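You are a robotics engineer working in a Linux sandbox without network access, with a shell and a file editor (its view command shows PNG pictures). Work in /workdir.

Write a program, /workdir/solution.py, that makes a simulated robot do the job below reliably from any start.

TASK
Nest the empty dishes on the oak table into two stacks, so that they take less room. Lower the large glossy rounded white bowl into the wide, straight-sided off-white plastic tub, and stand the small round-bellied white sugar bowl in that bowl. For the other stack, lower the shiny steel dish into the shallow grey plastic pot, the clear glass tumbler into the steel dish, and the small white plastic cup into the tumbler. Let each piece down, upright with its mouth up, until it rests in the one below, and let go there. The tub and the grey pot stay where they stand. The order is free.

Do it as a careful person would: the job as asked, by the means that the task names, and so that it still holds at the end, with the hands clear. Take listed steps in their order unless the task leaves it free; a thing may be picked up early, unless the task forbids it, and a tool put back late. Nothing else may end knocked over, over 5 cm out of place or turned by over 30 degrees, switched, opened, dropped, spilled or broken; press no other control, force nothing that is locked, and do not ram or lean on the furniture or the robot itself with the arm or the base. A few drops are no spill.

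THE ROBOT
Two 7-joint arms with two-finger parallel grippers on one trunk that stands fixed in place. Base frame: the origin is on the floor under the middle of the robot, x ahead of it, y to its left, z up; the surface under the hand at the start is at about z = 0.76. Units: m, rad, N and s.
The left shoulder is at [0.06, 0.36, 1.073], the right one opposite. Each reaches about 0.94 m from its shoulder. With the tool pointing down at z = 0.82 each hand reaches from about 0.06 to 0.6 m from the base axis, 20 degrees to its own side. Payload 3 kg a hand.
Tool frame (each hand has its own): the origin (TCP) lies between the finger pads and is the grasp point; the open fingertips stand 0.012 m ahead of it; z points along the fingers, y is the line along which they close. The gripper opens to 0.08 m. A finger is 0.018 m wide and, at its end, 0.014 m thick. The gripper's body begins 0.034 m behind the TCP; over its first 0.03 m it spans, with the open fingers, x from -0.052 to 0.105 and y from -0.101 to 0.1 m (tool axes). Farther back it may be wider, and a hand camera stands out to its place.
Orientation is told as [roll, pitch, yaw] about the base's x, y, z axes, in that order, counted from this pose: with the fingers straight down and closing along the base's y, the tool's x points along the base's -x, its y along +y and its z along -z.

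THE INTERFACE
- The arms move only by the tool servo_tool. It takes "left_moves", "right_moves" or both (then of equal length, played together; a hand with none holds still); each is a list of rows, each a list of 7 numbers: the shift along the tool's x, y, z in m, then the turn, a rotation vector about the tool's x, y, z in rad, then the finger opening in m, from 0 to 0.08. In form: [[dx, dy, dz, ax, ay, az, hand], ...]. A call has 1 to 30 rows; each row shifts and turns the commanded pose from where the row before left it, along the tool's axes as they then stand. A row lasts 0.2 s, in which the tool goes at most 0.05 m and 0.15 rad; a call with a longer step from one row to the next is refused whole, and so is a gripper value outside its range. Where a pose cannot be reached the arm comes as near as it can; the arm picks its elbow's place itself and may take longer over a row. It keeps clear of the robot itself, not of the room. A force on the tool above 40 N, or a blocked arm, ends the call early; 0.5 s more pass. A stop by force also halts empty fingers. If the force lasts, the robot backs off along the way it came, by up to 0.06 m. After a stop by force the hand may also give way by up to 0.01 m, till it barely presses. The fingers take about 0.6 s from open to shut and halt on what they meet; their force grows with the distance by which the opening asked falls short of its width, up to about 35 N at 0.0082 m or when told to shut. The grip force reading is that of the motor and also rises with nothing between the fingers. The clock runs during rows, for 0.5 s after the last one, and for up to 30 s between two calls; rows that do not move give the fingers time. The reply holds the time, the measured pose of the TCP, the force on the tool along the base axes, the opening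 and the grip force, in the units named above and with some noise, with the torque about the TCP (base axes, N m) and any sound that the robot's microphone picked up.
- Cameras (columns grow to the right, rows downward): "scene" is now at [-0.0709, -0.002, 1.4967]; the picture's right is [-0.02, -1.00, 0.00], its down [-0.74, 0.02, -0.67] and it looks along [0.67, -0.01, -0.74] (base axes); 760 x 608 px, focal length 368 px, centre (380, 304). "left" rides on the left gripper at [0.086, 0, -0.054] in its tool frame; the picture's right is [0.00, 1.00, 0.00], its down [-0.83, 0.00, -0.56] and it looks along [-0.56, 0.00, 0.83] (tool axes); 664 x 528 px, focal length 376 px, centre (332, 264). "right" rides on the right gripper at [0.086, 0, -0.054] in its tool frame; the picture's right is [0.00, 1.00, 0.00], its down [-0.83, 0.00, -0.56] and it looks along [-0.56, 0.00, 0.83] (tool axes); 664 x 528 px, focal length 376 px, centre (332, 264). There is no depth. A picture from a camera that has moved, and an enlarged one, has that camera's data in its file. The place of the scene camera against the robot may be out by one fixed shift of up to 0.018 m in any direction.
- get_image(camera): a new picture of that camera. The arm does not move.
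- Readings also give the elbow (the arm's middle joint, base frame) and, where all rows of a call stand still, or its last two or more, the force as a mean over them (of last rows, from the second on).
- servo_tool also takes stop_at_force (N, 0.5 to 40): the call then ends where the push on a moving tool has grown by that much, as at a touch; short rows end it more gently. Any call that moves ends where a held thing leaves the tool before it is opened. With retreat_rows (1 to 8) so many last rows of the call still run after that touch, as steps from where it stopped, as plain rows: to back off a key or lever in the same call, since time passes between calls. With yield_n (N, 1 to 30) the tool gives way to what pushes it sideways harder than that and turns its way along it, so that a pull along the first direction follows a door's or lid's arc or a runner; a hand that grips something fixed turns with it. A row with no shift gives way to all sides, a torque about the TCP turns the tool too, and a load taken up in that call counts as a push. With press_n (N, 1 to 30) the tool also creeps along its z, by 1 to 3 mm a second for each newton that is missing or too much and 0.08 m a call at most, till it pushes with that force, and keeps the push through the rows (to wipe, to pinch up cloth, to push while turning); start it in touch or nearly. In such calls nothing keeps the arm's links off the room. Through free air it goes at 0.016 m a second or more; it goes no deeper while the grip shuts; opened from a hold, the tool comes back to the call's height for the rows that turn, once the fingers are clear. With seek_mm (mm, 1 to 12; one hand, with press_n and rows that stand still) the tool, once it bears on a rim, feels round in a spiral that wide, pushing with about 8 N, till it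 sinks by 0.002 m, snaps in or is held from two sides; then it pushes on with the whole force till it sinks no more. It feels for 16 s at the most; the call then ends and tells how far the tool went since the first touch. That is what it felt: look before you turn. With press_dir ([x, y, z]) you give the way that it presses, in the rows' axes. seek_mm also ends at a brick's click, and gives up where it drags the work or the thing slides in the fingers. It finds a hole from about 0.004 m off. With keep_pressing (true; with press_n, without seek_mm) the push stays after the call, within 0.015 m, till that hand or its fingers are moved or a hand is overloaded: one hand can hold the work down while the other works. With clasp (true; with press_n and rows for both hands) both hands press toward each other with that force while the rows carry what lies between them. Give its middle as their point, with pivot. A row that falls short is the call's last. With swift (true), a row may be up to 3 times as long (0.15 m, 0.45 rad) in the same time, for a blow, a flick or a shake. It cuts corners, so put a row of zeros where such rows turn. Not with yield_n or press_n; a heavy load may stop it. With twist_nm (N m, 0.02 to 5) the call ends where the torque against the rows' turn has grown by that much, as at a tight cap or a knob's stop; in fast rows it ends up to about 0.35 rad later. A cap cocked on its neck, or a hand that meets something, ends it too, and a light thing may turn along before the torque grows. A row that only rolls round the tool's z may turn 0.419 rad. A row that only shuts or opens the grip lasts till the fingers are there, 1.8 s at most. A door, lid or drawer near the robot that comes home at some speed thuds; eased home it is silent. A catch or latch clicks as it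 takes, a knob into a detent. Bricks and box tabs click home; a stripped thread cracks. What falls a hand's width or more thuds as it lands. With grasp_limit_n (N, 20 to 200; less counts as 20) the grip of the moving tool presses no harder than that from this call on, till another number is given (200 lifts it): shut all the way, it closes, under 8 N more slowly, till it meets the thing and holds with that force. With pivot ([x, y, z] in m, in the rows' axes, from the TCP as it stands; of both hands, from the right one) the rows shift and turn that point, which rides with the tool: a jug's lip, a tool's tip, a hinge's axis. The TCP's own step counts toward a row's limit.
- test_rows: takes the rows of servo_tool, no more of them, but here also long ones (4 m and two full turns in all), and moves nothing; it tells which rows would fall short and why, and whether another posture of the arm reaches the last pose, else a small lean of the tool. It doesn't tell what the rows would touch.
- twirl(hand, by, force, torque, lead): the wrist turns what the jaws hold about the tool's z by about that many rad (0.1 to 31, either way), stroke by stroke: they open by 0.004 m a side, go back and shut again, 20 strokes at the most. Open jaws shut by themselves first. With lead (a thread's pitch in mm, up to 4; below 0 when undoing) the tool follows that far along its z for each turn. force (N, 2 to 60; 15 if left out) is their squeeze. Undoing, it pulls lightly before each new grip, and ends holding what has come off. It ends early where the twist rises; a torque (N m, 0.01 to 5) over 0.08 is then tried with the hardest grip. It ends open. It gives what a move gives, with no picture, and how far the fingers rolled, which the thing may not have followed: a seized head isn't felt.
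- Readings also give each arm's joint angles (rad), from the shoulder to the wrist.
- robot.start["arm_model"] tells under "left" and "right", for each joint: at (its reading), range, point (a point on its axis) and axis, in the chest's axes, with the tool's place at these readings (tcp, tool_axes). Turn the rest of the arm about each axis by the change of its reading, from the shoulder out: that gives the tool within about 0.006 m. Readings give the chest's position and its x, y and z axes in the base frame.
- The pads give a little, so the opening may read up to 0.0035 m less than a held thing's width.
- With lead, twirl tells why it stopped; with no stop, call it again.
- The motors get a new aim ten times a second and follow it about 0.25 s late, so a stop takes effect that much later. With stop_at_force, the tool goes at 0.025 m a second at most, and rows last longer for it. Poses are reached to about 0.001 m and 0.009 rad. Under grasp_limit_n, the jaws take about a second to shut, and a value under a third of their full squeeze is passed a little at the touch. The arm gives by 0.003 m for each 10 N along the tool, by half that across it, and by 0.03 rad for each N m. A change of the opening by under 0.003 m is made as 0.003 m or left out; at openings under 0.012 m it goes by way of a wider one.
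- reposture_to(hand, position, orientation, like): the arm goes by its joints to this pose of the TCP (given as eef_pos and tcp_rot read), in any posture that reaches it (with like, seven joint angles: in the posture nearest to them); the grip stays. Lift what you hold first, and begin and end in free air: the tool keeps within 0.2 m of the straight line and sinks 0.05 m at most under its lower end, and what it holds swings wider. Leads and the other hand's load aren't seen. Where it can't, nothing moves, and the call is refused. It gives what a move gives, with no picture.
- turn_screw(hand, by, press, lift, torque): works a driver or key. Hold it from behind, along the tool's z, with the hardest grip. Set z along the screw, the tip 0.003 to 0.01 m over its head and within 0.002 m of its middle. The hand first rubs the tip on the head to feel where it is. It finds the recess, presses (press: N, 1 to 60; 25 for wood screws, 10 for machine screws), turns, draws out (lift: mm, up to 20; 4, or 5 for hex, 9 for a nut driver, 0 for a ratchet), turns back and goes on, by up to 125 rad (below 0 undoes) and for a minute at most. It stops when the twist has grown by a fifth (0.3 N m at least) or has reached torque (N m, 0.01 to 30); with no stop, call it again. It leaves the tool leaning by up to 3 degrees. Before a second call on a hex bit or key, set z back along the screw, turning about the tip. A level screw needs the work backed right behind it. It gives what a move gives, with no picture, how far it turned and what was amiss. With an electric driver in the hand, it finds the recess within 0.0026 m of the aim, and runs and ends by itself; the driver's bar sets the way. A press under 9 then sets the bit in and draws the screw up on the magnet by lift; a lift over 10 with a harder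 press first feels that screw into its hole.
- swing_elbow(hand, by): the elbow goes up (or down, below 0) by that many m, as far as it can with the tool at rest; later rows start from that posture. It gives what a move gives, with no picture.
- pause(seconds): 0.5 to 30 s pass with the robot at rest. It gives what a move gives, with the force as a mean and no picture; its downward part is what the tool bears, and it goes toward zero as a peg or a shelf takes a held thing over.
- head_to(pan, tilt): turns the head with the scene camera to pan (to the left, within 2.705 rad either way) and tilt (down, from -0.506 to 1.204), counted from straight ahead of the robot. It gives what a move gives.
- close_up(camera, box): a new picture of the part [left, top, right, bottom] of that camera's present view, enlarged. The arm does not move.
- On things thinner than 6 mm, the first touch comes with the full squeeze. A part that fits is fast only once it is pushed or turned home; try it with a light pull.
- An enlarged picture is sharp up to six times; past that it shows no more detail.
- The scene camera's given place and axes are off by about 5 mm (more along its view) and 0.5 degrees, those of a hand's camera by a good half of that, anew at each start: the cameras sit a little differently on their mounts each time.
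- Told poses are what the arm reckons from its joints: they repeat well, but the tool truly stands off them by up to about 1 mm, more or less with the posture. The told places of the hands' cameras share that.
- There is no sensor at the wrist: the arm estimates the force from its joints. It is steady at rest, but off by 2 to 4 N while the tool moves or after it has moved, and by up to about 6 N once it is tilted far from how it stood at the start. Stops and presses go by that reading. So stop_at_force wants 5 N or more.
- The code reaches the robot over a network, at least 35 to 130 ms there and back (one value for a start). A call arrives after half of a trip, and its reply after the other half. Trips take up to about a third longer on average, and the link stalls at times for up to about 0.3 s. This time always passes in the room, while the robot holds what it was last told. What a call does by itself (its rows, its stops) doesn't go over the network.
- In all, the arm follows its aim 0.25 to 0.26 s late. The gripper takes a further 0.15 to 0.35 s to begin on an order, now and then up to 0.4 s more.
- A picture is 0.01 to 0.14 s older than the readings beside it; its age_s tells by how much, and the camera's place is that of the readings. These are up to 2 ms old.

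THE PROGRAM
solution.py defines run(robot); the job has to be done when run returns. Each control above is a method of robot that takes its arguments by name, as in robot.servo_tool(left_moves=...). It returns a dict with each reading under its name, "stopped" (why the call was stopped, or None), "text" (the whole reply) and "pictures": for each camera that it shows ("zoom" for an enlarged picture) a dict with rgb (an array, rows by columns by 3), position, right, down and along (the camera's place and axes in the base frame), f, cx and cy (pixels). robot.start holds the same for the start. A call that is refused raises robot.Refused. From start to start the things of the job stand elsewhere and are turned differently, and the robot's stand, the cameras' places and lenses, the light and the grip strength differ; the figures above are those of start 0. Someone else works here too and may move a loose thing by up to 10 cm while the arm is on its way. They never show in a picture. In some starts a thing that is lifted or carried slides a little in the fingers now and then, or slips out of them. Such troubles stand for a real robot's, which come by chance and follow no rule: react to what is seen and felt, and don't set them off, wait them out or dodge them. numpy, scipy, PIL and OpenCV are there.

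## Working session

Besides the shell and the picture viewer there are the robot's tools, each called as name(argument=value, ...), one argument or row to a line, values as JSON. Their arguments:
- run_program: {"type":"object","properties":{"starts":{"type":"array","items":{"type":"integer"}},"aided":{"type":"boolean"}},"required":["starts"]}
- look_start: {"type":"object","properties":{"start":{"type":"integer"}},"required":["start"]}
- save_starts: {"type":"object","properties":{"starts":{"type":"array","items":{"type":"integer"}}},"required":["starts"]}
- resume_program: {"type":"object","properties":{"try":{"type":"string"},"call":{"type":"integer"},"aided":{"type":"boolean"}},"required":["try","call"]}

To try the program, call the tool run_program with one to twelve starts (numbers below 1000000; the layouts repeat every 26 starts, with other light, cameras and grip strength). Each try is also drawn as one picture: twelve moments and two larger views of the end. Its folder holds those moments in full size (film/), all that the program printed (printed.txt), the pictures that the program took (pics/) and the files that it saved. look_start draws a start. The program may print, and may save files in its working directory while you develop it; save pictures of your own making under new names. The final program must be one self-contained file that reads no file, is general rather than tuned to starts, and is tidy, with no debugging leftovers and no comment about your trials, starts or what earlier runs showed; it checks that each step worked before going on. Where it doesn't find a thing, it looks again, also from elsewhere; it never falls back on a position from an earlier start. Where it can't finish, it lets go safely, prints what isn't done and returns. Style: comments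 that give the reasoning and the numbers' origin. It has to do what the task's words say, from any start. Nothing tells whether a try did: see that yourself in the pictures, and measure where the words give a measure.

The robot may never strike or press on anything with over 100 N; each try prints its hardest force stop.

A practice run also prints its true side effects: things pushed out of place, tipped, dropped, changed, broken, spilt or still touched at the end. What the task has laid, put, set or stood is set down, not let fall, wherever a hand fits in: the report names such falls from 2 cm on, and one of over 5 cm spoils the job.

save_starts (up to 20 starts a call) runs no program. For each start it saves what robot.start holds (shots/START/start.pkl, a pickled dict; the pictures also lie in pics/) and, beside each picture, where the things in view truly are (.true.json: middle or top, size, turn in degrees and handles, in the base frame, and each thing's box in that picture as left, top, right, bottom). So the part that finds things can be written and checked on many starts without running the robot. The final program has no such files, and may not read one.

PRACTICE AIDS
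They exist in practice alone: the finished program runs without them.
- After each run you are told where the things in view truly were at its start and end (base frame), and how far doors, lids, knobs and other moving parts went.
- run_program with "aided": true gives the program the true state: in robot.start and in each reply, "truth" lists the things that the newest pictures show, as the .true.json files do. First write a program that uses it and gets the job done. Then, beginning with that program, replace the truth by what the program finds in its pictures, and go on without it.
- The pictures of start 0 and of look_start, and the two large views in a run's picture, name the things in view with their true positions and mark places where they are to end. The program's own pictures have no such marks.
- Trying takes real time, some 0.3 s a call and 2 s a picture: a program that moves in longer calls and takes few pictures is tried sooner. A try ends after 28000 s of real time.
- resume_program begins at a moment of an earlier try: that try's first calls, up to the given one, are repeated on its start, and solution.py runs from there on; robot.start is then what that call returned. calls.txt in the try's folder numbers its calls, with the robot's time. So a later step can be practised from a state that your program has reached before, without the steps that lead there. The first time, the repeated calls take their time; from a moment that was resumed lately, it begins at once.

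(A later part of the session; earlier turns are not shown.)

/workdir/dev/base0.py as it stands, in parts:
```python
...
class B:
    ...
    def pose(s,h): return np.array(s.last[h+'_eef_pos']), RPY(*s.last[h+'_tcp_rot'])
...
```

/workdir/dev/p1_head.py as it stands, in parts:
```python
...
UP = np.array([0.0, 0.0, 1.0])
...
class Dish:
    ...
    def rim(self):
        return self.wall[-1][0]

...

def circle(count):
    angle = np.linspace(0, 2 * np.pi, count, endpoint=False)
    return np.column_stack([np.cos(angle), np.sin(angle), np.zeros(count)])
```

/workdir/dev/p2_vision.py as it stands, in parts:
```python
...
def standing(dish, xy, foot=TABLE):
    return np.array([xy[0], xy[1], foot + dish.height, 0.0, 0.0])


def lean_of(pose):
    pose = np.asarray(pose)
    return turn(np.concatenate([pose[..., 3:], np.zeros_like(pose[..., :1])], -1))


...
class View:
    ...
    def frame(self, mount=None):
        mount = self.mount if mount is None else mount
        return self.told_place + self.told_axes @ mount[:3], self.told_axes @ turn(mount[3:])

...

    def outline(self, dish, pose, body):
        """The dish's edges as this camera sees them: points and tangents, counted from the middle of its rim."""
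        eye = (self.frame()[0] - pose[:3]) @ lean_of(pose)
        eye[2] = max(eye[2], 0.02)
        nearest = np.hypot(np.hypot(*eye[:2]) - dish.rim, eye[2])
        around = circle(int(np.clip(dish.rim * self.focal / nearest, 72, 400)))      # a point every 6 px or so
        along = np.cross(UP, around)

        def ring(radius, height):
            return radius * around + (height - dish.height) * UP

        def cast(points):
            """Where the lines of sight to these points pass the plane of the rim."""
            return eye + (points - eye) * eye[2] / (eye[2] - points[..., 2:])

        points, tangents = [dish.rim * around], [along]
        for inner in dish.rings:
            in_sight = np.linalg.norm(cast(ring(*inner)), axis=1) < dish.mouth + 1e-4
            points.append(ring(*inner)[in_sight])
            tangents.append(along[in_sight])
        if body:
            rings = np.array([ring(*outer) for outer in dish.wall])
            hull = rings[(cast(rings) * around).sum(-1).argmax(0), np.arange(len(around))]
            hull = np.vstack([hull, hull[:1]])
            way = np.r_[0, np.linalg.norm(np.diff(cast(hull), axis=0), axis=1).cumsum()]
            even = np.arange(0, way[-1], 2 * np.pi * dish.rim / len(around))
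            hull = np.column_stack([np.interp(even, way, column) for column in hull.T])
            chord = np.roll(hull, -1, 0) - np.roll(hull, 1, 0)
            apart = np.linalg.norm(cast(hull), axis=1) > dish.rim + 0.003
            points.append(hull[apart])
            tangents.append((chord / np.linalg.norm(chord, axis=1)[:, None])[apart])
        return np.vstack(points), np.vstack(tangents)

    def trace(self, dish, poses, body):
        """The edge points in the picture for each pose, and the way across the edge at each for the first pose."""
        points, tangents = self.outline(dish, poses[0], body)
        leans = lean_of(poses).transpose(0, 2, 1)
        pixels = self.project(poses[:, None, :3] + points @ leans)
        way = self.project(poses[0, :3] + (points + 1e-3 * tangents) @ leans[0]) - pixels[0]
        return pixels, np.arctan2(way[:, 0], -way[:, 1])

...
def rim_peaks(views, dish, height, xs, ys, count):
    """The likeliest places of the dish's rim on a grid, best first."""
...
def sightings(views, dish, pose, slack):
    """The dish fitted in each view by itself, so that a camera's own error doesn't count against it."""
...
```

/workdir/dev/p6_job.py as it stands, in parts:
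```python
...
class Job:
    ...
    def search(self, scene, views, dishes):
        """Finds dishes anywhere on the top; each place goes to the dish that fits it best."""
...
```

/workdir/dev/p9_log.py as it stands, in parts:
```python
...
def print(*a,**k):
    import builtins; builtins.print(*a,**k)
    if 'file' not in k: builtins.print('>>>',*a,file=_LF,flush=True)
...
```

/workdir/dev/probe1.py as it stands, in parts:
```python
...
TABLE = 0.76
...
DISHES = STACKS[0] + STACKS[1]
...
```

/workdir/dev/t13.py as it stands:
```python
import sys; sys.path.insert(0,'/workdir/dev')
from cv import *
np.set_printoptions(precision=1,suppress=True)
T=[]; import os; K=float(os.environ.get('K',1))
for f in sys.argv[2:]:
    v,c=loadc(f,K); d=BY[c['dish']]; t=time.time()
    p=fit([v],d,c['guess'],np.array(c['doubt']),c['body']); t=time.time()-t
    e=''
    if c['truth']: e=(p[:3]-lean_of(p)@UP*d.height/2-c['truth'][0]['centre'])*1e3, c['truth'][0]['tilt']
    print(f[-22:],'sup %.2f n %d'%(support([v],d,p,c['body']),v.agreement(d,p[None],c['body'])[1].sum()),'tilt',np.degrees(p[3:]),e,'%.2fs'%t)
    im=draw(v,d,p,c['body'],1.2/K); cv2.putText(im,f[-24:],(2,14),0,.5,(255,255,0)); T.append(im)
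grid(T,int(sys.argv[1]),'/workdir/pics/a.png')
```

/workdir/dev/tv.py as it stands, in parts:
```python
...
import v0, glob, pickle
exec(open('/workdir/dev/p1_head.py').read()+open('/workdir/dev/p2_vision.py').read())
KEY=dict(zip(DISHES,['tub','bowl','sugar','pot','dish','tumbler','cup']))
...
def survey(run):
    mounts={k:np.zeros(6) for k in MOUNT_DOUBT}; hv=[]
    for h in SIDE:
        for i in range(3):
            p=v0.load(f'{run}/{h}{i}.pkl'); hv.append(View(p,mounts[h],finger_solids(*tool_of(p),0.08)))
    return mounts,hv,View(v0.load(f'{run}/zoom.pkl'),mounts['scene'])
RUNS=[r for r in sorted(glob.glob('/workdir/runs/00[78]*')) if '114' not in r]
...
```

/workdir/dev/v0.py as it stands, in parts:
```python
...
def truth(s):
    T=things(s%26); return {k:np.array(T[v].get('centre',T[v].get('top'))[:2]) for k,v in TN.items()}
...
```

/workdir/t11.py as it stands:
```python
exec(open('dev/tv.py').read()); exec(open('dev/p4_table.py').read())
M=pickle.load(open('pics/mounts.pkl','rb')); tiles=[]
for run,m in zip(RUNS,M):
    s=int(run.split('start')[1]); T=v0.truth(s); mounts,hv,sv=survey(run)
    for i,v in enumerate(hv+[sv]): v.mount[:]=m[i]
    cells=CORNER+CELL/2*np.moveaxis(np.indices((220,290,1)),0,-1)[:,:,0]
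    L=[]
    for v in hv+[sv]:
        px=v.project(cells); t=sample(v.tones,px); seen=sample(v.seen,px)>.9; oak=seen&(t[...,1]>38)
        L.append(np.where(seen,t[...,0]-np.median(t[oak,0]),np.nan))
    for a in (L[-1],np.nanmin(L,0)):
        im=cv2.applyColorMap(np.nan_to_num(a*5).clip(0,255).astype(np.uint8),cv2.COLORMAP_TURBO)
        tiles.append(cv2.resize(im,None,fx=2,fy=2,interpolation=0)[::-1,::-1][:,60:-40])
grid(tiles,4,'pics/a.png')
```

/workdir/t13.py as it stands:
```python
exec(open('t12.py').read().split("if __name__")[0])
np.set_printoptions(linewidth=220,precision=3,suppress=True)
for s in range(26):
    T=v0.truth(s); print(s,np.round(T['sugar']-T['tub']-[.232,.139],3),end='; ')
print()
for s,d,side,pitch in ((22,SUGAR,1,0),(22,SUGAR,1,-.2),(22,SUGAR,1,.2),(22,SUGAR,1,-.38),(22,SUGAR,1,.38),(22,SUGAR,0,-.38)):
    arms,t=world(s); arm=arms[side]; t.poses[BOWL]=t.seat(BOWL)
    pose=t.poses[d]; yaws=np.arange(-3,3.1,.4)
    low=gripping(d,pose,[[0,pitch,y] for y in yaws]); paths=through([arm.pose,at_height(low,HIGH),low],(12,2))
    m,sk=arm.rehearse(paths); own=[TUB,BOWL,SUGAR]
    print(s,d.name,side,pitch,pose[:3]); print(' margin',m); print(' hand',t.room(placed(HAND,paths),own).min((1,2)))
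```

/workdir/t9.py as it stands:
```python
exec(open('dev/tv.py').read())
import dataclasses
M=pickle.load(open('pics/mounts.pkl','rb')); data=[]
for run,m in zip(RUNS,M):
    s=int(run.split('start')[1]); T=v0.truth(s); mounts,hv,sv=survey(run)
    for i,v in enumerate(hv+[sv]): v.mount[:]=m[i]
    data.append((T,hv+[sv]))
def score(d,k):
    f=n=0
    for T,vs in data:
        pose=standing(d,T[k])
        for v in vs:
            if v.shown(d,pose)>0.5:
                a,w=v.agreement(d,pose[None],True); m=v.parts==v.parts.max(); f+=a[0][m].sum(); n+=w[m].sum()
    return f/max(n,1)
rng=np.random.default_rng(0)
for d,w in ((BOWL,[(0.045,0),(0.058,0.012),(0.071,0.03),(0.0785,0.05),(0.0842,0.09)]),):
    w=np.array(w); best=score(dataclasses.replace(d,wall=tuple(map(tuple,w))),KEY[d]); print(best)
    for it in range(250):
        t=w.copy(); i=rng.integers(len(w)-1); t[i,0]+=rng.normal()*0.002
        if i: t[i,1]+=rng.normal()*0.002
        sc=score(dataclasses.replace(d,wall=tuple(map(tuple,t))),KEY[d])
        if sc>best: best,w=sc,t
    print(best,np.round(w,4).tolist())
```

```bash
cd /workdir; grep -A22 "ROUTE sugar" runs/015_start208/log.txt | cut -c1-170 | tail -12; echo; grep -A20 "ROUTE bowl left" runs/015_start210/log.txt | cut -c1-170 | tail -12; echo; grep -A22 "288s. ROUTE bowl" runs/015_start213/log.txt | cut -c1-270 | tail -16; python dev/t13.py 3 runs/015_start210/c{169,171,173}_sugar.pkl runs/015_start208/c06*sugar.pkl
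```

```text
[60 119s]   confirm sugar bowl 1 sup 0.44 shown 0.43 d [ -0.6   0.7  -0.5 -21.5  -6.9] err [-1.1  0.2 -0.3] tilt 1.3/1 
[61 119s]   confirm bowl 1 sup 0.53 shown 0.60 d [-0.1  1.7  0.   0.   0. ] err [-0.5 -0.1 -0.3] tilt 0.0/0 
[62 120s]   move r [ 0.429 -0.34   1.062 -0.011 -0.002  0.398] off [ 0.6  0.4 -0.2] F [0.9, 0.4, -1.3] op 0.0391 
[63 129s]   move r [ 0.429 -0.34   0.857 -0.011 -0.002  0.398] off [0.  0.9 0.7] F [0.1, 1.1, -0.2] op 0.0391 
[64 132s]   move r [ 0.429 -0.34   0.841 -0.011 -0.002  0.398] off [ 0.8 -0.2  3.9] F [0.3, -0.1, 3.0] op 0.0391 TOUCH
[65 133s]   move r [ 0.43  -0.34   0.847 -0.004 -0.002  0.394] off [-0.3  0.1 -0.6] F [0.7, 0.5, -1.1] op 0.0391 
[66 135s]   grip 0.016 -> 0.0162 0.1 F [1.2, 0.5, -1.7]
[67 138s]   move r [ 0.43  -0.34   0.97  -0.014 -0.007  0.395] off [ 0.1 -0.2  0.1] F [0.3, -0.2, -0.5] op 0.0162 
[68 138s]   confirm sugar bowl 1 sup 0.54 shown 1.00 d [  1.8  -1.2  -6.9 -13.5  12.5] err [-1.  -0.7 -0.7] tilt 1.1/0 
>>> Looking again: the sugar bowl doesn't stand as it should.
[91 173s]   confirm sugar bowl 9 sup 0.56 shown 0.00 d [ 1.6 -1.5 -6.2 -3.4  8.9] err [-1.1 -0.7 -0. ] tilt 0.5/0 (old) 
[91 173s]   confirm grey pot 9 sup 0.46 shown 0.60 d [ 0.5  0.3 -1.2 -4.5 -2.8] err [ 0.1 -0.5 -1.2] tilt 0.3/0 (old) 

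[35 63s]   move l [ 0.65   0.198  0.942 -0.135  0.    -0.4  ] off [0.1 1.2 0.1] F [0.8, 0.2, -4.2] op 0.0039 
[36 67s]   move l [ 0.562 -0.216  0.942 -0.135  0.    -0.4  ] off [ 0.7 -0.6 -0.3] F [-0.2, 0.8, -3.6] op 0.0039 
[37 67s]   confirm bowl 1 sup 0.51 shown 0.12 d [-5.9  2.4  0.7 -5.2 -3.9] err [ 0.4 -1.2  0.3] tilt 0.4/1 
[38 67s]   confirm tub 1 sup 0.46 shown 0.38 d [-0.6 -0.9  0.   0.   0. ] err [ 0.9 -1.6 -0.5] tilt 0.0/0 
[39 68s]   move l [ 0.567 -0.22   0.942 -0.134  0.002 -0.4  ] off [ 0.6 -0.1  0. ] F [-1.7, 0.3, -4.2] op 0.0039 
[40 71s]   move l [ 0.567 -0.22   0.875 -0.134  0.002 -0.4  ] off [-0.8 -0.6  0.1] F [0.4, -0.5, -0.7] op 0.0039 
[41 73s]   move l [ 0.567 -0.22   0.839 -0.134  0.002 -0.4  ] off [-0.7 -0.6 36.1] F [-0.2, 0.0, -1.3] op 0.0039 TOUCH
[42 75s]   move l [ 0.566 -0.22   0.942 -0.138  0.002 -0.401] off [ 0.5 -0.4  0.2] F [0.5, -0.3, -4.1] op 0.0039 
[43 79s]   move l [ 0.65   0.198  0.942 -0.135  0.    -0.4  ] off [-1.5  0.4 -0.4] F [-0.3, 0.1, -2.2] op 0.0039 
[45 87s]   move l [ 0.65   0.198  0.832 -0.135  0.    -0.4  ] off [-1.4  0.7 11.3] F [0.3, 0.7, -3.2] op 0.0039 TOUCH
[46 88s]   move l [ 0.648  0.199  0.845 -0.138  0.    -0.403] off [-0.2 -1.  -0.2] F [-1.3, 0.0, -3.5] op 0.0039 
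[47 90s]   grip 0.04 -> 0.0399 0.0 F [-0.4, 0.3, -1.3]

[217 303s]   confirm bowl 1 sup 0.43 shown 0.27 d [-0.3 -0.  -0.4  0.   0. ] err [-1.5 -0.4 -0.4] tilt 0.0/0 
[218 305s]   grip 0.0 -> 0.0053 36.5 F [-0.9, 0.5, 0.4]
[219 307s]   MOVE FAILED [ 0.6192 -0.0601  0.942  -0.135   0.     -0.4   ] [ 0.6197 -0.0598  0.9332 -0.134  -0.002  -0.401 ] [ 0.14   0.504  0.426  1.758 -0.326  1.052  1.112] t: 306.6
left_eef_pos: [0.4011, 0.4494, 1.1704]
left_tcp_rot: [-0.002, 0.248, -0.007]
left_force: [-1.7, 0.1, -0.4]
left_moment: [-0.05, -0.1, 0.11]
left_opening: 0.0198
left_grasp_force: 0.0
left_joi
[220 308s]   move r [ 0.62  -0.06   0.935 -0.134 -0.002 -0.401] off [-0.2 -0.1 -0.3] F [-0.3, -1.1, -0.6] op 0.0 
[221 309s]   grip 0.04 -> 0.04 0.0 F [-0.3, -0.9, -0.7]
>>> Looking again: the right hand was stopped: stopped in row 8 (right hand): the held thing left the tool; the commanded pose is now the measured one.
[222 310s]   move r [ 0.62  -0.06   0.97  -0.134  0.    -0.401] off [-0.1  0.4  0.1] F [-0.7, 0.0, 0.3] op 0.04 
[244 345s]   confirm tub 9 sup 0.49 shown 0.00 d [-0.1 -0.1 -0.   8.6  5.6] err [-1.1 -0.2 -0. ] tilt 0.6/0 (old) 
[244 345s]   confirm bowl 9 sup 0.07 shown 0.50 d [ -4.7  11.4  -1.3  15.8 -14.1] err [-16.3 -31.3  -1.3] tilt 1.2/0 (old) NO
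tart210/c169_sugar.pkl sup 0.57 n 90 tilt [0. 0.] (array([ 1.2, -1.9,  1.1]), 0) 0.04s
tart210/c171_sugar.pkl sup 0.30 n 296 tilt [0. 0.] (array([ 0.1, -1.8,  2.4]), 0) 0.06s
tart210/c173_sugar.pkl sup 0.18 n 145 tilt [0. 0.] (array([-0.1, -1.8,  2.2]), 0) 0.05s
tart208/c060_sugar.pkl sup 0.44 n 122 tilt [-1.2 -0.4] (array([-1.1,  0.2, -0.3]), 1) 0.03s
tart208/c068_sugar.pkl sup 0.54 n 144 tilt [-0.8  0.7] (array([-1. , -0.7, -0.7]), 0) 0.02s
```

View /workdir/pics/a.png

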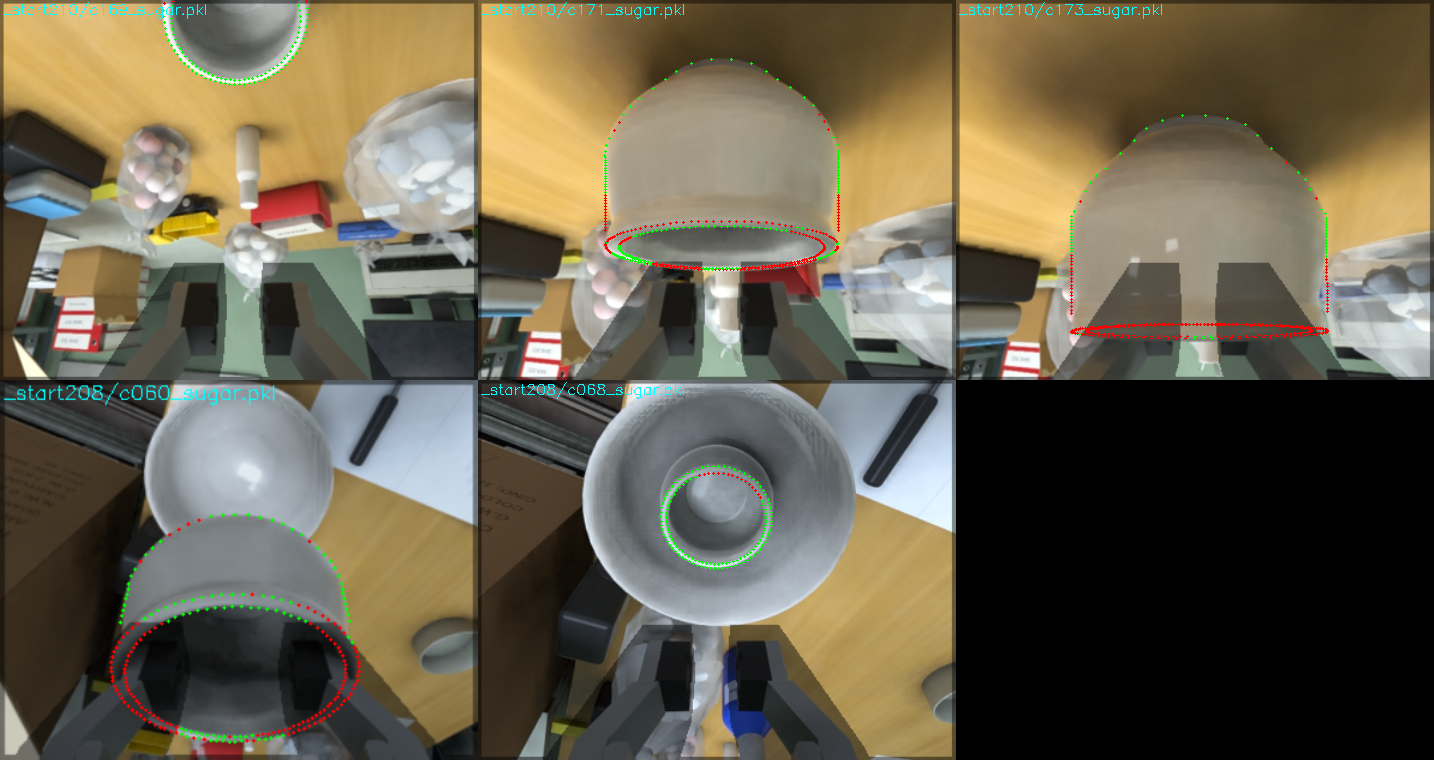

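```bash
cd /workdir; grep -h "grip 0.0 " runs/015*/log.txt runs/010*/log.txt | cut -c1-60; echo; grep -h -E "grip 0.0(48|78|53|38) " runs/015*/log.txt | awk '{print $4,$6}' | sort | uniq -c | awk '{printf "%s:%s x%s  ",$2,$3,$1}'; echo; grep -A20 "345s. ROUTE bowl" runs/015_start213/log.txt | cut -c1-170 | tail -13; ls runs/015_start213/film
```

```text
[34 65s]   grip 0.0 -> 0.0056 26.2 F [0.3, 1.8, 1.4]
[134 244s]   grip 0.0 -> 0.0049 40.1 F [0.9, -0.2, 1.6]
[34 60s]   grip 0.0 -> 0.0039 30.2 F [0.2, -0.4, 0.6]
[150 265s]   grip 0.0 -> 0.0039 29.5 F [-0.2, 0.7, -1.2]
[36 64s]   grip 0.0 -> 0.0043 44.0 F [0.1, -1.7, 1.2]
[34 62s]   grip 0.0 -> 0.0056 38.9 F [-2.0, 1.9, 1.4]
[218 305s]   grip 0.0 -> 0.0053 36.5 F [-0.9, 0.5, 0.4]
[254 363s]   grip 0.0 -> 0.004 36.2 F [-0.4, 0.8, -0.2]
[34 62s]   grip 0.0 -> 0.004 44.0 F [-0.9, -1.6, -0.2]

0.038:0.0304 x1  0.038:0.0307 x1  0.038:0.031 x1  0.038:0.0312 x1  0.038:0.0315 x1  0.038:0.0316 x1  0.048:0.0391 x1  0.048:0.04 x3  0.048:0.0403 x1  0.053:0.0435 x1  0.053:0.044 x1  0.053:0.0442 x1  0.053:0.0445 x1  0.053:0.0446 x2  0.053:0.0447 x1  0.078:0.065 x1  0.078:0.0663 x1  0.078:0.0667 x1  0.078:0.0679 x1  0.078:0.0682 x1  0.078:0.0689 x1  
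[254 363s]   grip 0.0 -> 0.004 36.2 F [-0.4, 0.8, -0.2]
[255 366s]   move r [ 0.554 -0.157  0.942  0.135  0.    -0.6  ] off [-0.  -1.1  0.4] F [-0.4, -0.2, -4.7] op 0.004 
[256 368s]   move r [ 0.512 -0.42   0.942  0.135  0.    -0.2  ] off [ 0.2 -0.2 -0.7] F [-0.1, 0.1, -4.0] op 0.004 
[257 368s]   confirm bowl 1 sup 0.42 shown 0.17 d [ 5.5 -2.8 -0.9  7.2 19.6] err [-0.7 -0.2 -1.6] tilt 1.2/1 
[258 368s]   confirm tub 1 sup 0.38 shown 0.44 d [0.4 0.1 0.  0.  0. ] err [-0.5 -0.4 -0.5] tilt 0.0/0 
[259 370s]   move r [ 0.507 -0.417  0.941  0.135 -0.002 -0.204] off [ 0.3  0.2 -0.2] F [-0.2, -1.0, -4.1] op 0.004 
[260 373s]   move r [ 0.507 -0.417  0.877  0.135 -0.002 -0.204] off [-0.5 -0.1 -0.8] F [1.4, -1.4, -4.8] op 0.004 
[261 376s]   move r [ 0.507 -0.417  0.841  0.135 -0.002 -0.204] off [-0.1  0.  21.2] F [-0.7, 0.0, -3.7] op 0.004 TOUCH
[262 377s]   move r [ 0.507 -0.417  0.864  0.136  0.002 -0.203] off [ 0.   0.2 -0.3] F [-0.6, -0.1, -3.8] op 0.004 
[263 378s]   grip 0.04 -> 0.04 0.1 F [-0.8, 0.1, -0.4]
[264 381s]   move r [ 0.507 -0.416  0.97   0.136  0.    -0.203] off [-1.  -0.2  0.5] F [-1.0, 0.2, -2.5] op 0.04 
[265 381s]   confirm bowl 1 sup 0.49 shown 1.00 d [ 0.3  0.1 -0.3  9.9 18.6] err [-0.   0.2 -1.3] tilt 1.2/1 
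[269 385s] ROUTE sugar bowl left [ 0.   0.  -3.4] -3.6 lift 0.795 cost 0.15 [ 0.62  -0.03   0.825  0.     0.   ] 3.1s [-0.031 -0.506 -0.155  2.276 -0.119  1.607 -0.15 ]
00_0s.png
01_20s.png
02_54s.png
03_74s.png
04_102s.png
05_138s.png
06_185s.png
07_234s.png
08_294s.png
09_349s.png
10_433s.png
11_508s.png
```

```bash
cd /workdir; python - <<'E'
p='dev/p2_vision.py'; s=open(p).read()
a=s.index('    def outline('); b=s.index('    def trace(')
s=s[:a]+'''    def outline(self, dish, pose, body):
        """The dish's edges as this camera sees them: points and tangents, counted from the middle of its rim."""
        eye = (self.frame()[0] - pose[:3]) @ lean_of(pose)
        around = circle(72)
        step = min(6 / self.focal, 0.07 * dish.rim / np.linalg.norm(eye))      # 6 px apart, closer on a small far dish

        def ring(radius, height):
            return radius * around + (height - dish.height) * UP

        def spread(loop):
            """Points spread evenly along a closed line as the eye sees it, and the line's way at each."""
            loop = np.vstack([loop, loop[:1]])
            way = np.r_[0, np.linalg.norm(np.diff(unit(loop - eye), axis=0), axis=1).cumsum()]
            points = np.column_stack([np.interp(np.arange(0, way[-1], step), way, column) for column in loop.T])
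            return points, unit(np.roll(points, -1, 0) - np.roll(points, 1, 0))

        def off_axis(points):
            """How far from the dish's axis the lines of sight to these points pass the plane of the rim."""
            height = max(eye[2], 0.005)
            return np.linalg.norm(eye[:2] + (points - eye)[:, :2] * height / (height - points[:, 2:]), axis=1)

        edges = [np.hstack(spread(dish.rim * around))]
        for inner in dish.rings:
            edge = np.hstack(spread(ring(*inner)))
            edges.append(edge[off_axis(edge[:, :3]) < dish.mouth + 1e-4])
        if body:
            wall = np.vstack([ring(*outer) for outer in dish.wall])
            sight = (wall - eye) @ np.linalg.svd([wall.mean(0) - eye])[2].T
            edge = np.hstack(spread(wall[cv2.convexHull(np.float32(sight[:, 1:] / sight[:, :1]), returnPoints=False)[:, 0]]))
            edges.append(edge[(off_axis(edge[:, :3]) > dish.rim + 0.003) & (edge[:, 2] < -0.003)])
        return np.hsplit(np.vstack(edges), 2)

'''+s[b:]
open(p,'w').write(s)
p='dev/p1_head.py'; s=open(p).read()
s=s.replace('''def circle(count):''','''def unit(vectors):
    return vectors / np.linalg.norm(vectors, axis=-1, keepdims=True)


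def circle(count):''')
open(p,'w').write(s)
E
python dev/t13.py 3 runs/015_start210/c{169,171,173}_sugar.pkl runs/015_start208/c06*sugar.pkl runs/015_start210/c037*.pkl runs/010_start203/c{099,121,143}*.pkl; cat dev/t5.py | head -50
```

```text
tart210/c169_sugar.pkl sup 0.57 n 90 tilt [0. 0.] (array([ 1.1, -1.8,  1.3]), 0) 0.04s
tart210/c171_sugar.pkl sup 0.34 n 153 tilt [0. 0.] (array([-0. , -1.7,  2.5]), 0) 0.03s
tart210/c173_sugar.pkl sup 0.32 n 92 tilt [0. 0.] (array([ 0.2, -1.7,  2.2]), 0) 0.03s
tart208/c060_sugar.pkl sup 0.45 n 116 tilt [-0.9 -0.4] (array([-1.3,  0.5, -0.2]), 1) 0.03s
tart208/c068_sugar.pkl sup 0.53 n 161 tilt [-1.1  0.6] (array([-1.3, -0.8, -0.3]), 0) 0.03s
start210/c037_bowl.pkl sup 0.54 n 61 tilt [-0.4 -0.3] (array([ 0.5, -1.3,  0.3]), 1) 0.02s
tart203/c099_steel.pkl sup 0.53 n 120 tilt [0. 0.] (array([ 0.4, -0.5,  1. ]), 0) 0.03s
rt203/c121_tumbler.pkl sup 0.50 n 132 tilt [0. 0.] (array([ 0.4, -1.9, -0.5]), 0) 0.03s
_start203/c143_cup.pkl sup 0.48 n 140 tilt [0. 0.] (array([ 1. , -1.2,  0.9]), 0) 0.03scat: dev/t5.py: No such file or directory
```

View /workdir/pics/a.png

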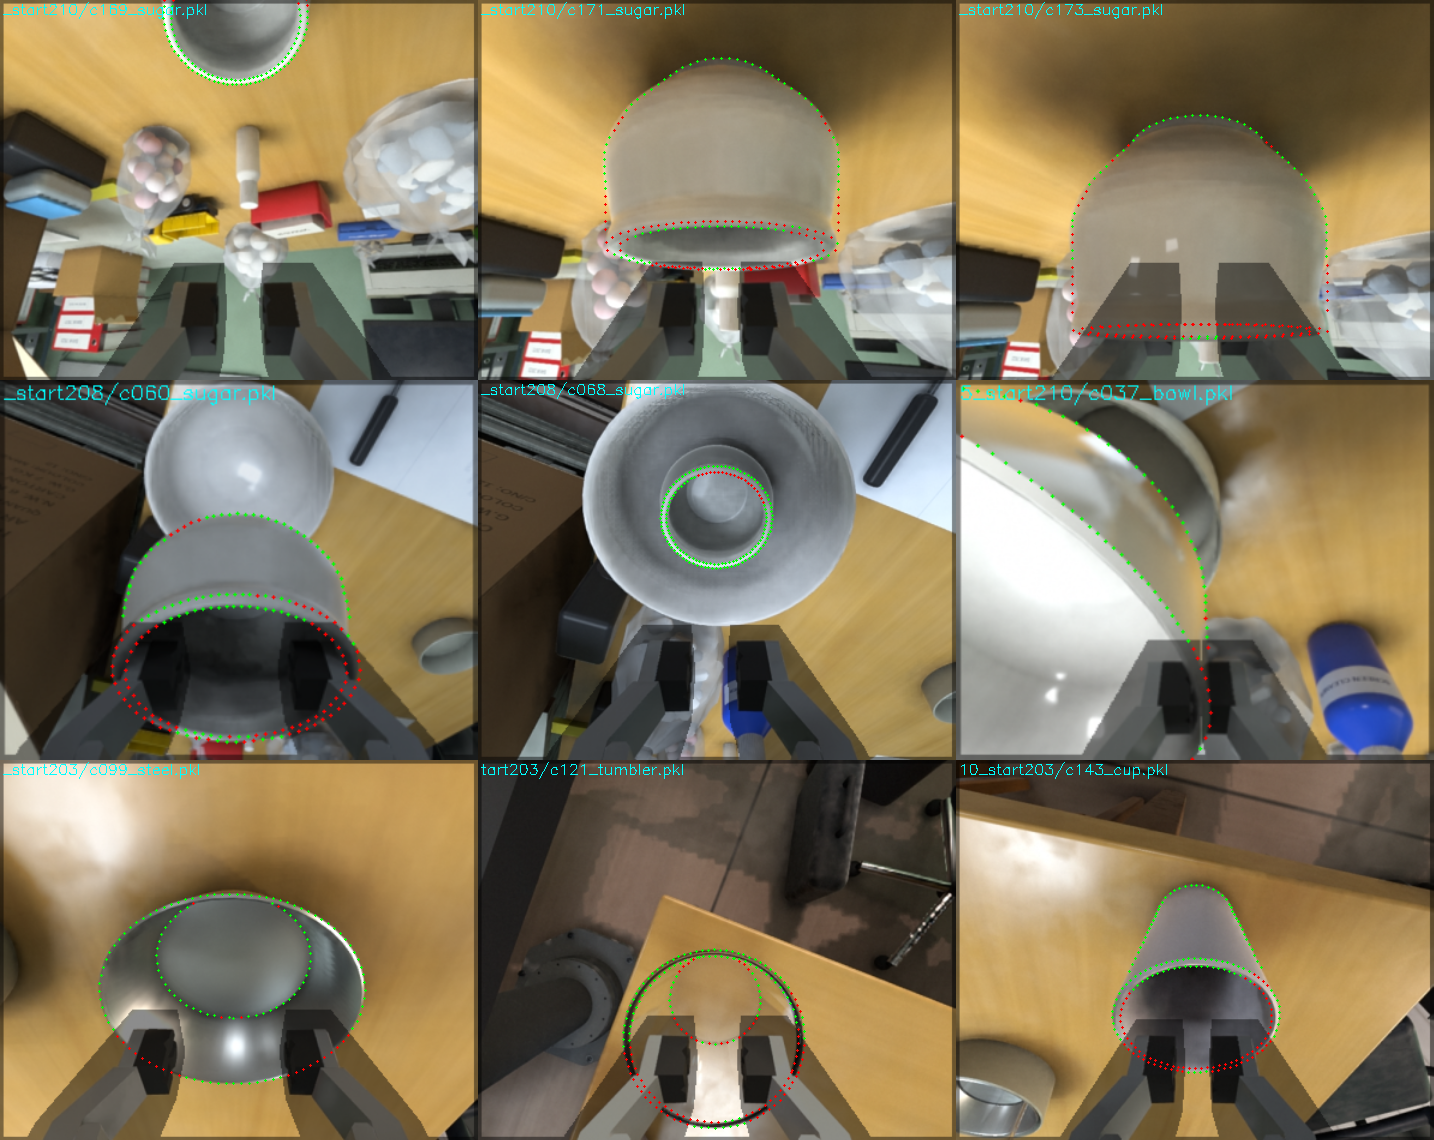

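```bash
cd /workdir; ls . dev; cat t5.py
```

```text
.:
__pycache__
build.sh
dev
pics
runs
shots
solution.py
start0
t1.py
t10.py
t11.py
t12.py
t13.py
t2.py
t3.py
t4.py
t5.py
t6.py
t7.py
t8.py
t9.py
tools_truth.py

dev:
base0.py
cv.py
e1.py
e2.py
e3.py
e4.py
e5.py
kin.py
lib.txt
mont.py
p1_head.py
p2_vision.py
p3_arm.py
p4_table.py
p5_plan.py
p6_job.py
p9_log.py
probe1.py
t13.py
t14.py
tv.py
v0.py
exec(open('dev/tv.py').read())
xs,ys=np.arange(0.15,1.02,0.002),np.arange(-0.62,0.6,0.002)
for run in RUNS:
    s=int(run.split('start')[1]); T=v0.truth(s); t0=time.process_time()
    mounts,hv,sv=survey(run); seen={}; line=[]
    for d in DISHES:
        out=[]
        for pk in rim_peaks(hv,d,TABLE+d.height,xs,ys,3):
            f=sightings(hv,d,pk,0.004); sc=sum(x[2]*x[3] for x in f)/(sum(x[3] for x in f)+0.3)
            who=[KEY[e] for e in DISHES if np.linalg.norm(T[KEY[e]]-pk[:2])<0.015]
            out.append('%s %.2f/%d'%(who[0][:3] if who else '-',sc,len(f)))
            if who==[KEY[d]]:
                pk2=rim_peaks([sv],d,pk[2],*grid_about(pk,0.04),1)[0]
                seen[d]=(pk,f+sightings([sv],d,pk2,0.004))
        line.append(KEY[d][:3]+':['+', '.join(out)+']')
    t1=time.process_time()
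    P=calibrate(mounts,seen); e1=[np.linalg.norm(P[d][:2]-T[KEY[d]])*1e3 for d in P]
    P=calibrate(mounts,{d:(P[d],sightings(hv+[sv],d,P[d],0.0015)) for d in P}); e2=[np.linalg.norm(P[d][:2]-T[KEY[d]])*1e3 for d in P]
    print(s,' '.join(line)); print('    err',np.round(e1,1),np.round(e2,1),'t %.1f %.1f'%(t1-t0,time.process_time()-t1),{k:np.round(v*1e3).astype(int).tolist() for k,v in mounts.items()})
```

```bash
cd /workdir; cat dev/tv.py | head -30; mkdir -p old; mv t1.py t2.py t3.py t4.py t6.py t7.py t8.py t9.py t11.py t13.py old/; sed -i 's/pk2=rim_peaks.*$/pk2=pk/; s/sightings(\[sv\],d,pk2,0.004)/sightings([sv],d,pk2,0.012)/' t5.py; python t5.py | cut -c1-330
```

```text
import sys,time; sys.path.insert(0,'/workdir/dev')
import v0, glob, pickle
exec(open('/workdir/dev/p1_head.py').read()+open('/workdir/dev/p2_vision.py').read())
KEY=dict(zip(DISHES,['tub','bowl','sugar','pot','dish','tumbler','cup']))
def tool_of(p):
    A=np.column_stack([p['right'],p['down'],p['along']]); Ct=np.column_stack([[0,1,0],[-.827,0,-.562],[-.562,0,.827]])
    R=A@Ct.T; return p['position']-R@[0.086,0,-0.054],R
def survey(run):
    mounts={k:np.zeros(6) for k in MOUNT_DOUBT}; hv=[]
    for h in SIDE:
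        for i in range(3):
            p=v0.load(f'{run}/{h}{i}.pkl'); hv.append(View(p,mounts[h],finger_solids(*tool_of(p),0.08)))
    return mounts,hv,View(v0.load(f'{run}/zoom.pkl'),mounts['scene'])
RUNS=[r for r in sorted(glob.glob('/workdir/runs/00[78]*')) if '114' not in r]
def crop(view,d,pose,size=240,body=True,draw=True):
    pts,_=view.outline(d,pose,body); uv=view.project(pose[:3]+pts@lean_of(pose).T)
    c=(uv.min(0)+uv.max(0))/2; w=(uv.max(0)-uv.min(0)).max()*1.2; k=size/w
    rgb=view.rgb[...,::-1].copy()
    im=cv2.warpAffine(rgb,np.array([[k,0,size/2-k*c[0]],[0,k,size/2-k*c[1]]]),(size,size),flags=cv2.INTER_CUBIC)
    if draw:
        ag,_=view.agreement(d,pose[None],body)
        for q,a in list(zip(uv,ag[0]))[::2]:
            x,y=np.round((q-c)*k+size/2).astype(int)
            if 0<=x<size-1 and 0<=y<size-1: im[y:y+2,x:x+2]=(0,255,0) if a>0.4 else (0,0,255)
    return im
def grid(tiles,cols,out):
    while len(tiles)%cols: tiles.append(tiles[0]*0)
    cv2.imwrite(out,np.vstack([np.hstack(tiles[i:i+cols]) for i in range(0,len(tiles),cols)]))
104 tub:[tub 0.41/2, bow 0.23/4, - 0.16/4] bow:[bow 0.52/4, tub 0.20/2, - 0.10/2] sug:[sug 0.46/4, tum 0.25/2, - 0.24/2] pot:[pot 0.43/6, dis 0.20/2, tub 0.12/2] dis:[dis 0.43/3, pot 0.23/6, sug 0.17/5] tum:[tum 0.43/2, cup 0.14/1, - 0.14/2] cup:[- 0.22/3, tum 0.17/2, cup 0.30/1]
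    err [1.1 1.  1.2 1.  0.6 1.1 1. ] [1.3 1.  1.2 0.8 0.4 0.9 0.7] t 6.2 1.1 {'scene': [-3, 13, 11, 2, -4, 1], 'left': [-4, 0, 5, 4, 5, -2], 'right': [-1, -2, -3, -2, 5, -6]}
111 tub:[tub 0.42/1, bow 0.31/4, - 0.21/2] bow:[bow 0.51/4, tub 0.19/1, - 0.13/2] sug:[sug 0.51/5, cup 0.25/3, tum 0.21/2] pot:[pot 0.44/6, - 0.15/3, dis 0.20/5] dis:[dis 0.47/5, pot 0.24/6, sug 0.20/5] tum:[tum 0.40/2, - 0.28/5, cup 0.17/3] cup:[cup 0.43/3, - 0.22/3, tum 0.19/2]
    err [1.7 0.8 1.6 1.1 1.2 1.4 1.6] [1.8 1.  1.6 1.3 1.2 1.6 1.7] t 6.6 1.3 {'scene': [6, 4, 10, -4, 1, 1], 'left': [0, 4, -1, 1, 2, -1], 'right': [1, -1, -9, 4, -1, -8]}
112 tub:[tub 0.37/1, bow 0.25/6, - 0.14/1] bow:[bow 0.53/6, tub 0.18/1, - 0.16/1] sug:[sug 0.47/5, tum 0.24/2, - 0.20/3] pot:[pot 0.46/5, dis 0.20/3, - 0.41/5] dis:[dis 0.39/3, pot 0.24/5, sug 0.19/5] tum:[tum 0.43/2, - 0.14/3, - 0.27/5] cup:[cup 0.39/4, - 0.23/3, tum 0.17/2]
    err [1.5 0.6 0.6 0.5 0.3 0.5 0.4] [1.4 0.5 0.5 0.4 0.3 0.6 0.4] t 6.5 1.4 {'scene': [2, 5, 11, -5, -6, -5], 'left': [-1, 3, 3, 4, -2, 0], 'right': [-3, 1, 0, 2, -3, 0]}
121 tub:[tub 0.42/1, bow 0.31/5, - 0.38/2] bow:[bow 0.54/5, tub 0.24/1, - 0.16/2] sug:[sug 0.49/3, - 0.12/1, - 0.22/4] pot:[pot 0.40/2, sug 0.18/3, dis 0.22/4] dis:[dis 0.47/4, pot 0.24/2, sug 0.21/4] tum:[tum 0.37/3, - 0.10/1, - 0.26/3] cup:[cup 0.44/6, - 0.22/3, - 0.27/3]
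    err [0.7 0.9 1.4 1.6 1.7 2.  1.4] [0.6 1.  1.5 1.6 1.6 2.1 1.5] t 6.3 1.3 {'scene': [1, 11, 14, -2, -4, 7], 'left': [-1, 2, -2, 5, 6, -3], 'right': [1, -2, 1, -6, 2, 3]}
124 tub:[tub 0.41/1, bow 0.29/4, - 0.21/2] bow:[bow 0.53/4, tub 0.21/1, - 0.12/2] sug:[sug 0.50/5, - 0.10/1, - 0.15/3] pot:[pot 0.47/6, dis 0.22/4, - 0.31/6] dis:[pot 0.24/6, dis 0.48/4, sug 0.20/5] tum:[tum 0.44/4, - 0.11/1, - 0.27/5] cup:[- 0.24/3, cup 0.39/3, tum 0.20/4]
    err [1.2 0.7 0.7 0.2 1.  0.8 0.2] [1.6 0.7 0.7 0.3 0.8 0.7 0.2] t 6.5 1.5 {'scene': [-3, 1, 9, 2, -6, 2], 'left': [-1, 2, 7, -2, -2, 2], 'right': [0, -2, -7, -1, 4, 3]}
125 tub:[tub 0.38/1, bow 0.23/5, - 0.15/1] bow:[bow 0.54/5, tub 0.18/1, - 0.17/1] sug:[sug 0.43/2, - 0.20/3, cup 0.25/2] pot:[pot 0.45/6, dis 0.22/6, - 0.32/6] dis:[pot 0.23/6, dis 0.44/6, - 0.22/6] tum:[tum 0.36/2, - 0.23/2, - 0.20/2] cup:[cup 0.40/2, - 0.23/3, - 0.26/2]
    err [1.8 1.  0.9 1.  1.1 0.6 0.9] [1.5 1.  0.7 1.1 0.9 0.6 0.9] t 6.8 1.4 {'scene': [8, 5, 6, -8, 1, -2], 'left': [-1, -2, 0, 5, 0, 2], 'right': [-2, 1, -1, 2, -5, 2]}
126 tub:[tub 0.42/2, bow 0.28/5, - 0.33/2] bow:[bow 0.54/5, tub 0.17/2, - 0.00/0] sug:[sug 0.45/5, - 0.15/2, cup 0.21/2] pot:[pot 0.47/5, dis 0.19/3, tub 0.13/2] dis:[dis 0.40/3, pot 0.25/5, sug 0.18/5] tum:[tum 0.43/4, - 0.15/2, cup 0.15/2] cup:[cup 0.38/2, - 0.24/6, tum 0.20/4]
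    err [0.5 0.2 0.2 0.1 0.3 0.1 0.1] [0.3 0.1 0.3 0.3 0.3 0.2 0.2] t 6.6 1.3 {'scene': [4, 8, 5, 3, -2, 3], 'left': [-1, 1, -2, 6, 0, 5], 'right': [0, 0, 2, -3, 1, 3]}
128 tub:[tub 0.42/1, bow 0.28/4, - 0.09/1] bow:[bow 0.50/4, - 0.20/1, - 0.10/1] sug:[sug 0.49/3, - 0.11/1, - 0.18/3] pot:[pot 0.48/6, tub 0.14/1, dis 0.22/4] dis:[dis 0.46/4, pot 0.25/6, sug 0.20/4] tum:[tum 0.37/2, - 0.10/1, - 0.25/2] cup:[cup 0.44/4, - 0.23/3, - 0.30/2]
    err [1.9 1.  1.  0.9 1.5 2.4 1.5] [2.2 1.1 1.2 0.8 1.7 2.6 1.6] t 6.4 1.3 {'scene': [-2, 7, 10, -1, -1, -8], 'left': [1, 0, 2, -2, -1, -4], 'right': [0, 3, -4, -3, 3, -4]}
```

```bash
cd /workdir; cat > t15.py <<'E'
exec(open('dev/tv.py').read())
xs,ys=np.arange(0.15,1.02,0.002),np.arange(-0.62,0.6,0.002)
for run in RUNS:
    s=int(run.split('start')[1]); T=v0.truth(s)
    mounts,hv,sv=survey(run); line=[]
    for d in DISHES:
        for pk in rim_peaks(hv,d,TABLE+d.height,xs,ys,4):
            f=sightings(hv,d,pk,0.004)
            if not f: continue
            pose=standing(d,np.median([o for _,o,_,_ in f],axis=0)); f+=sightings([sv],d,pose,.012)
            sc=sum(x[2]*x[3] for x in f)/(sum(x[3] for x in f)+0.3); e=np.linalg.norm(T[KEY[d]]-pose[:2])
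            if e>.006 and sc>.26 or e<=.006 and sc<.4: line.append('%s %.2f e%.0f'%(KEY[d],sc,e*1e3))
    print(s,line)
E
python t15.py
```

```text
104 ['tub 0.26 e316', 'tub 0.37 e7', 'bowl 0.28 e303', 'sugar 0.26 e480', 'pot 0.39 e4', 'tumbler 0.28 e170', 'cup 0.40 e3']
111 ['tub 0.32 e196', 'tub 0.33 e16', 'bowl 0.31 e184', 'sugar 0.26 e401', 'tumbler 0.29 e597', 'cup 0.31 e400']
112 ['tub 0.26 e316', 'tub 0.33 e27', 'bowl 0.31 e296', 'bowl 0.29 e290', 'sugar 0.26 e467', 'pot 0.32 e14', 'dish 0.38 e3', 'tumbler 0.28 e454', 'cup 0.27 e188']
121 ['tub 0.32 e269', 'bowl 0.34 e267', 'bowl 0.26 e250', 'tumbler 0.37 e2', 'tumbler 0.28 e614', 'cup 0.27 e332']
124 ['tub 0.31 e236', 'tub 0.33 e13', 'bowl 0.31 e229', 'pot 0.34 e9', 'tumbler 0.28 e451', 'cup 0.28 e455']
125 ['tub 0.34 e21', 'bowl 0.31 e370', 'bowl 0.30 e373', 'sugar 0.27 e555', 'pot 0.35 e12', 'tumbler 0.36 e2', 'tumbler 0.26 e575']
126 ['tub 0.30 e216', 'tub 0.40 e2', 'tub 0.28 e210', 'dish 0.39 e1']
128 ['tub 0.30 e268', 'tub 0.31 e39', 'bowl 0.31 e256', 'bowl 0.26 e224', 'pot 0.36 e10', 'tumbler 0.39 e2', 'tumbler 0.27 e734', 'cup 0.29 e590']
```

```bash
cd /workdir; python - <<'E'
import glob,re
for f in sorted(glob.glob('runs/015*/log.txt')):
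    L=open(f).read().split('\n'); out=[]
    for i,l in enumerate(L):
        m=re.search(r'grip (0\.0|0\.048|0\.078|0\.053|0\.038) ->',l)
        if m:
            for k in L[i+1:i+5]:
                if 'confirm' in k:
                    g=re.search(r'confirm (\w+).*sup (\S+).*d \[(.*?)\] err \[(.*?)\] tilt (\S+)',k); d=[float(x) for x in g[3].split()]; e=[float(x) for x in g[4].split()]
                    out.append('%s %s dz %.1f/%.1f t%s'%(g[1][:3],g[2],d[2],d[2]-e[2],g[5])); break
    print(f[14:17],'; '.join(out))
E
```

```text
208 bow 0.50 dz -1.8/0.1 t1.3/1; sug 0.44 dz -0.5/-0.2 t1.3/1; ste 0.46 dz 0.6/0.9 t0.9/1; tum 0.47 dz 1.0/1.4 t0.6/0; cup 0.47 dz 0.8/0.3 t0.3/0
209 ste 0.51 dz 0.5/1.2 t0.4/1; tum 0.49 dz -0.2/-0.1 t1.5/1; cup 0.45 dz 1.9/1.4 t0.4/0; bow 0.36 dz -1.8/0.6 t1.1/1
210 bow 0.51 dz 0.7/0.4 t0.4/1; ste 0.48 dz 1.9/0.7 t0.9/1; tum 0.46 dz 1.4/0.1 t0.5/1; cup 0.41 dz 0.1/0.3 t0.5/1; bow 0.45 dz -0.2/0.6 t0.7/1
211 bow 0.47 dz -0.9/0.5 t0.5/1; ste 0.47 dz 2.3/1.9 t0.9/0; tum 0.42 dz 0.5/0.4 t0.5/1; cup 0.37 dz 1.5/1.1 t1.1/1
212 bow 0.51 dz -0.4/-0.4 t0.8/0; sug 0.44 dz 0.6/-0.1 t0.7/0; ste 0.49 dz 1.0/1.9 t0.4/0; tum 0.47 dz -0.5/-0.4 t0.3/0; cup 0.42 dz 1.4/1.7 t0.8/1; sug 0.46 dz 0.5/0.5 t0.8/0
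213 ste 0.48 dz 1.2/1.8 t0.6/0; tum 0.47 dz -0.5/-0.4 t0.8/0; tum 0.56 dz -0.8/-0.5 t0.6/0; cup 0.37 dz -0.4/0.5 t0.2/0; bow 0.42 dz -0.9/0.7 t1.2/1; sug 0.49 dz 0.4/-0.4 t4.9/1; sug 0.47 dz -0.5/0.3 t0.8/0
```

```bash
cd /workdir; grep -A24 "385s. ROUTE sugar" runs/015_start213/log.txt | cut -c1-170 | tail -14; python dev/t13.py 2 runs/015_start213/c28*sugar.pkl
```

```text
[281 414s]   confirm sugar bowl 1 sup 0.49 shown 0.42 d [ 2.7 -1.4  0.4 39.2 75.4] err [ 0.2 -1.6  0.8] tilt 4.9/1 
[283 416s]   move l [ 0.618 -0.029  0.858 -0.     0.083 -3.602] off [ 0.2 -0.4 -0.4] F [0.1, -1.1, -3.4] op 0.04 
[284 418s]   move l [ 0.618 -0.029  0.827 -0.     0.083 -3.602] off [-0.4 -0.1 -0.5] F [-1.2, 0.4, -1.0] op 0.04 
[285 419s]   move l [ 0.618 -0.029  0.811 -0.     0.083 -3.602] off [ 0.6  0.  12.7] F [-2.3, 2.2, -0.2] op 0.04 TOUCH
[286 421s]   move l [ 0.618 -0.029  0.826 -0.005  0.08  -3.602] off [-0.2  0.1 -1.5] F [-2.3, 1.6, -2.1] op 0.04 
[287 422s]   grip 0.016 -> 0.0158 0.1 F [-1.9, 0.4, -0.7]
[288 425s]   move l [ 0.617 -0.029  0.97  -0.005  0.085 -3.602] off [0.4 1.  0.2] F [-1.4, -0.9, -3.2] op 0.0158 
[289 425s]   confirm sugar bowl 1 sup 0.52 shown 1.00 d [ 1.8 -1.5  0.2 -1.5  2.4] err [-0.3 -2.5  0.7] tilt 0.2/0 
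[292 433s] ROUTE sugar bowl right [ 0.   0.  -0.4] -0.4 lift 0.895 cost 0.05 None 1.0s [-0.279 -0.496  0.045  2.274 -0.04   1.604 -0.234]
[293 435s]   grip 0.016 -> 0.0158 0.1 F [-0.7, -1.9, -0.3]
[295 440s]   move r [ 0.622 -0.031  0.97   0.     0.    -0.4  ] off [ 0.4  0.7 -0.3] F [-0.7, -0.2, -0.2] op 0.0158 
[296 440s]   confirm sugar bowl 1 sup 0.49 shown 1.00 d [-0.6  1.5 -0.3  0.   0. ] err [-0.8 -1.   0.2] tilt 0.0/0 
[297 446s]   move r [ 0.621 -0.03   0.847  0.     0.    -0.4  ] off [-0.  -1.4  0.9] F [-0.4, -0.1, 0.1] op 0.0158 
[298 446s]   confirm sugar bowl 1 sup 0.43 shown 0.69 d [-0.1  0.2 -0.7  0.   0. ] err [-0.9 -0.8 -0.2] tilt 0.0/0 
tart213/c281_sugar.pkl sup 0.52 n 113 tilt [2.  4.6] (array([ 0.2, -1.6,  0.9]), 1) 0.04s
tart213/c289_sugar.pkl sup 0.53 n 203 tilt [-0.5  0.5] (array([-0.3, -2.6,  1.3]), 0) 0.03s
```

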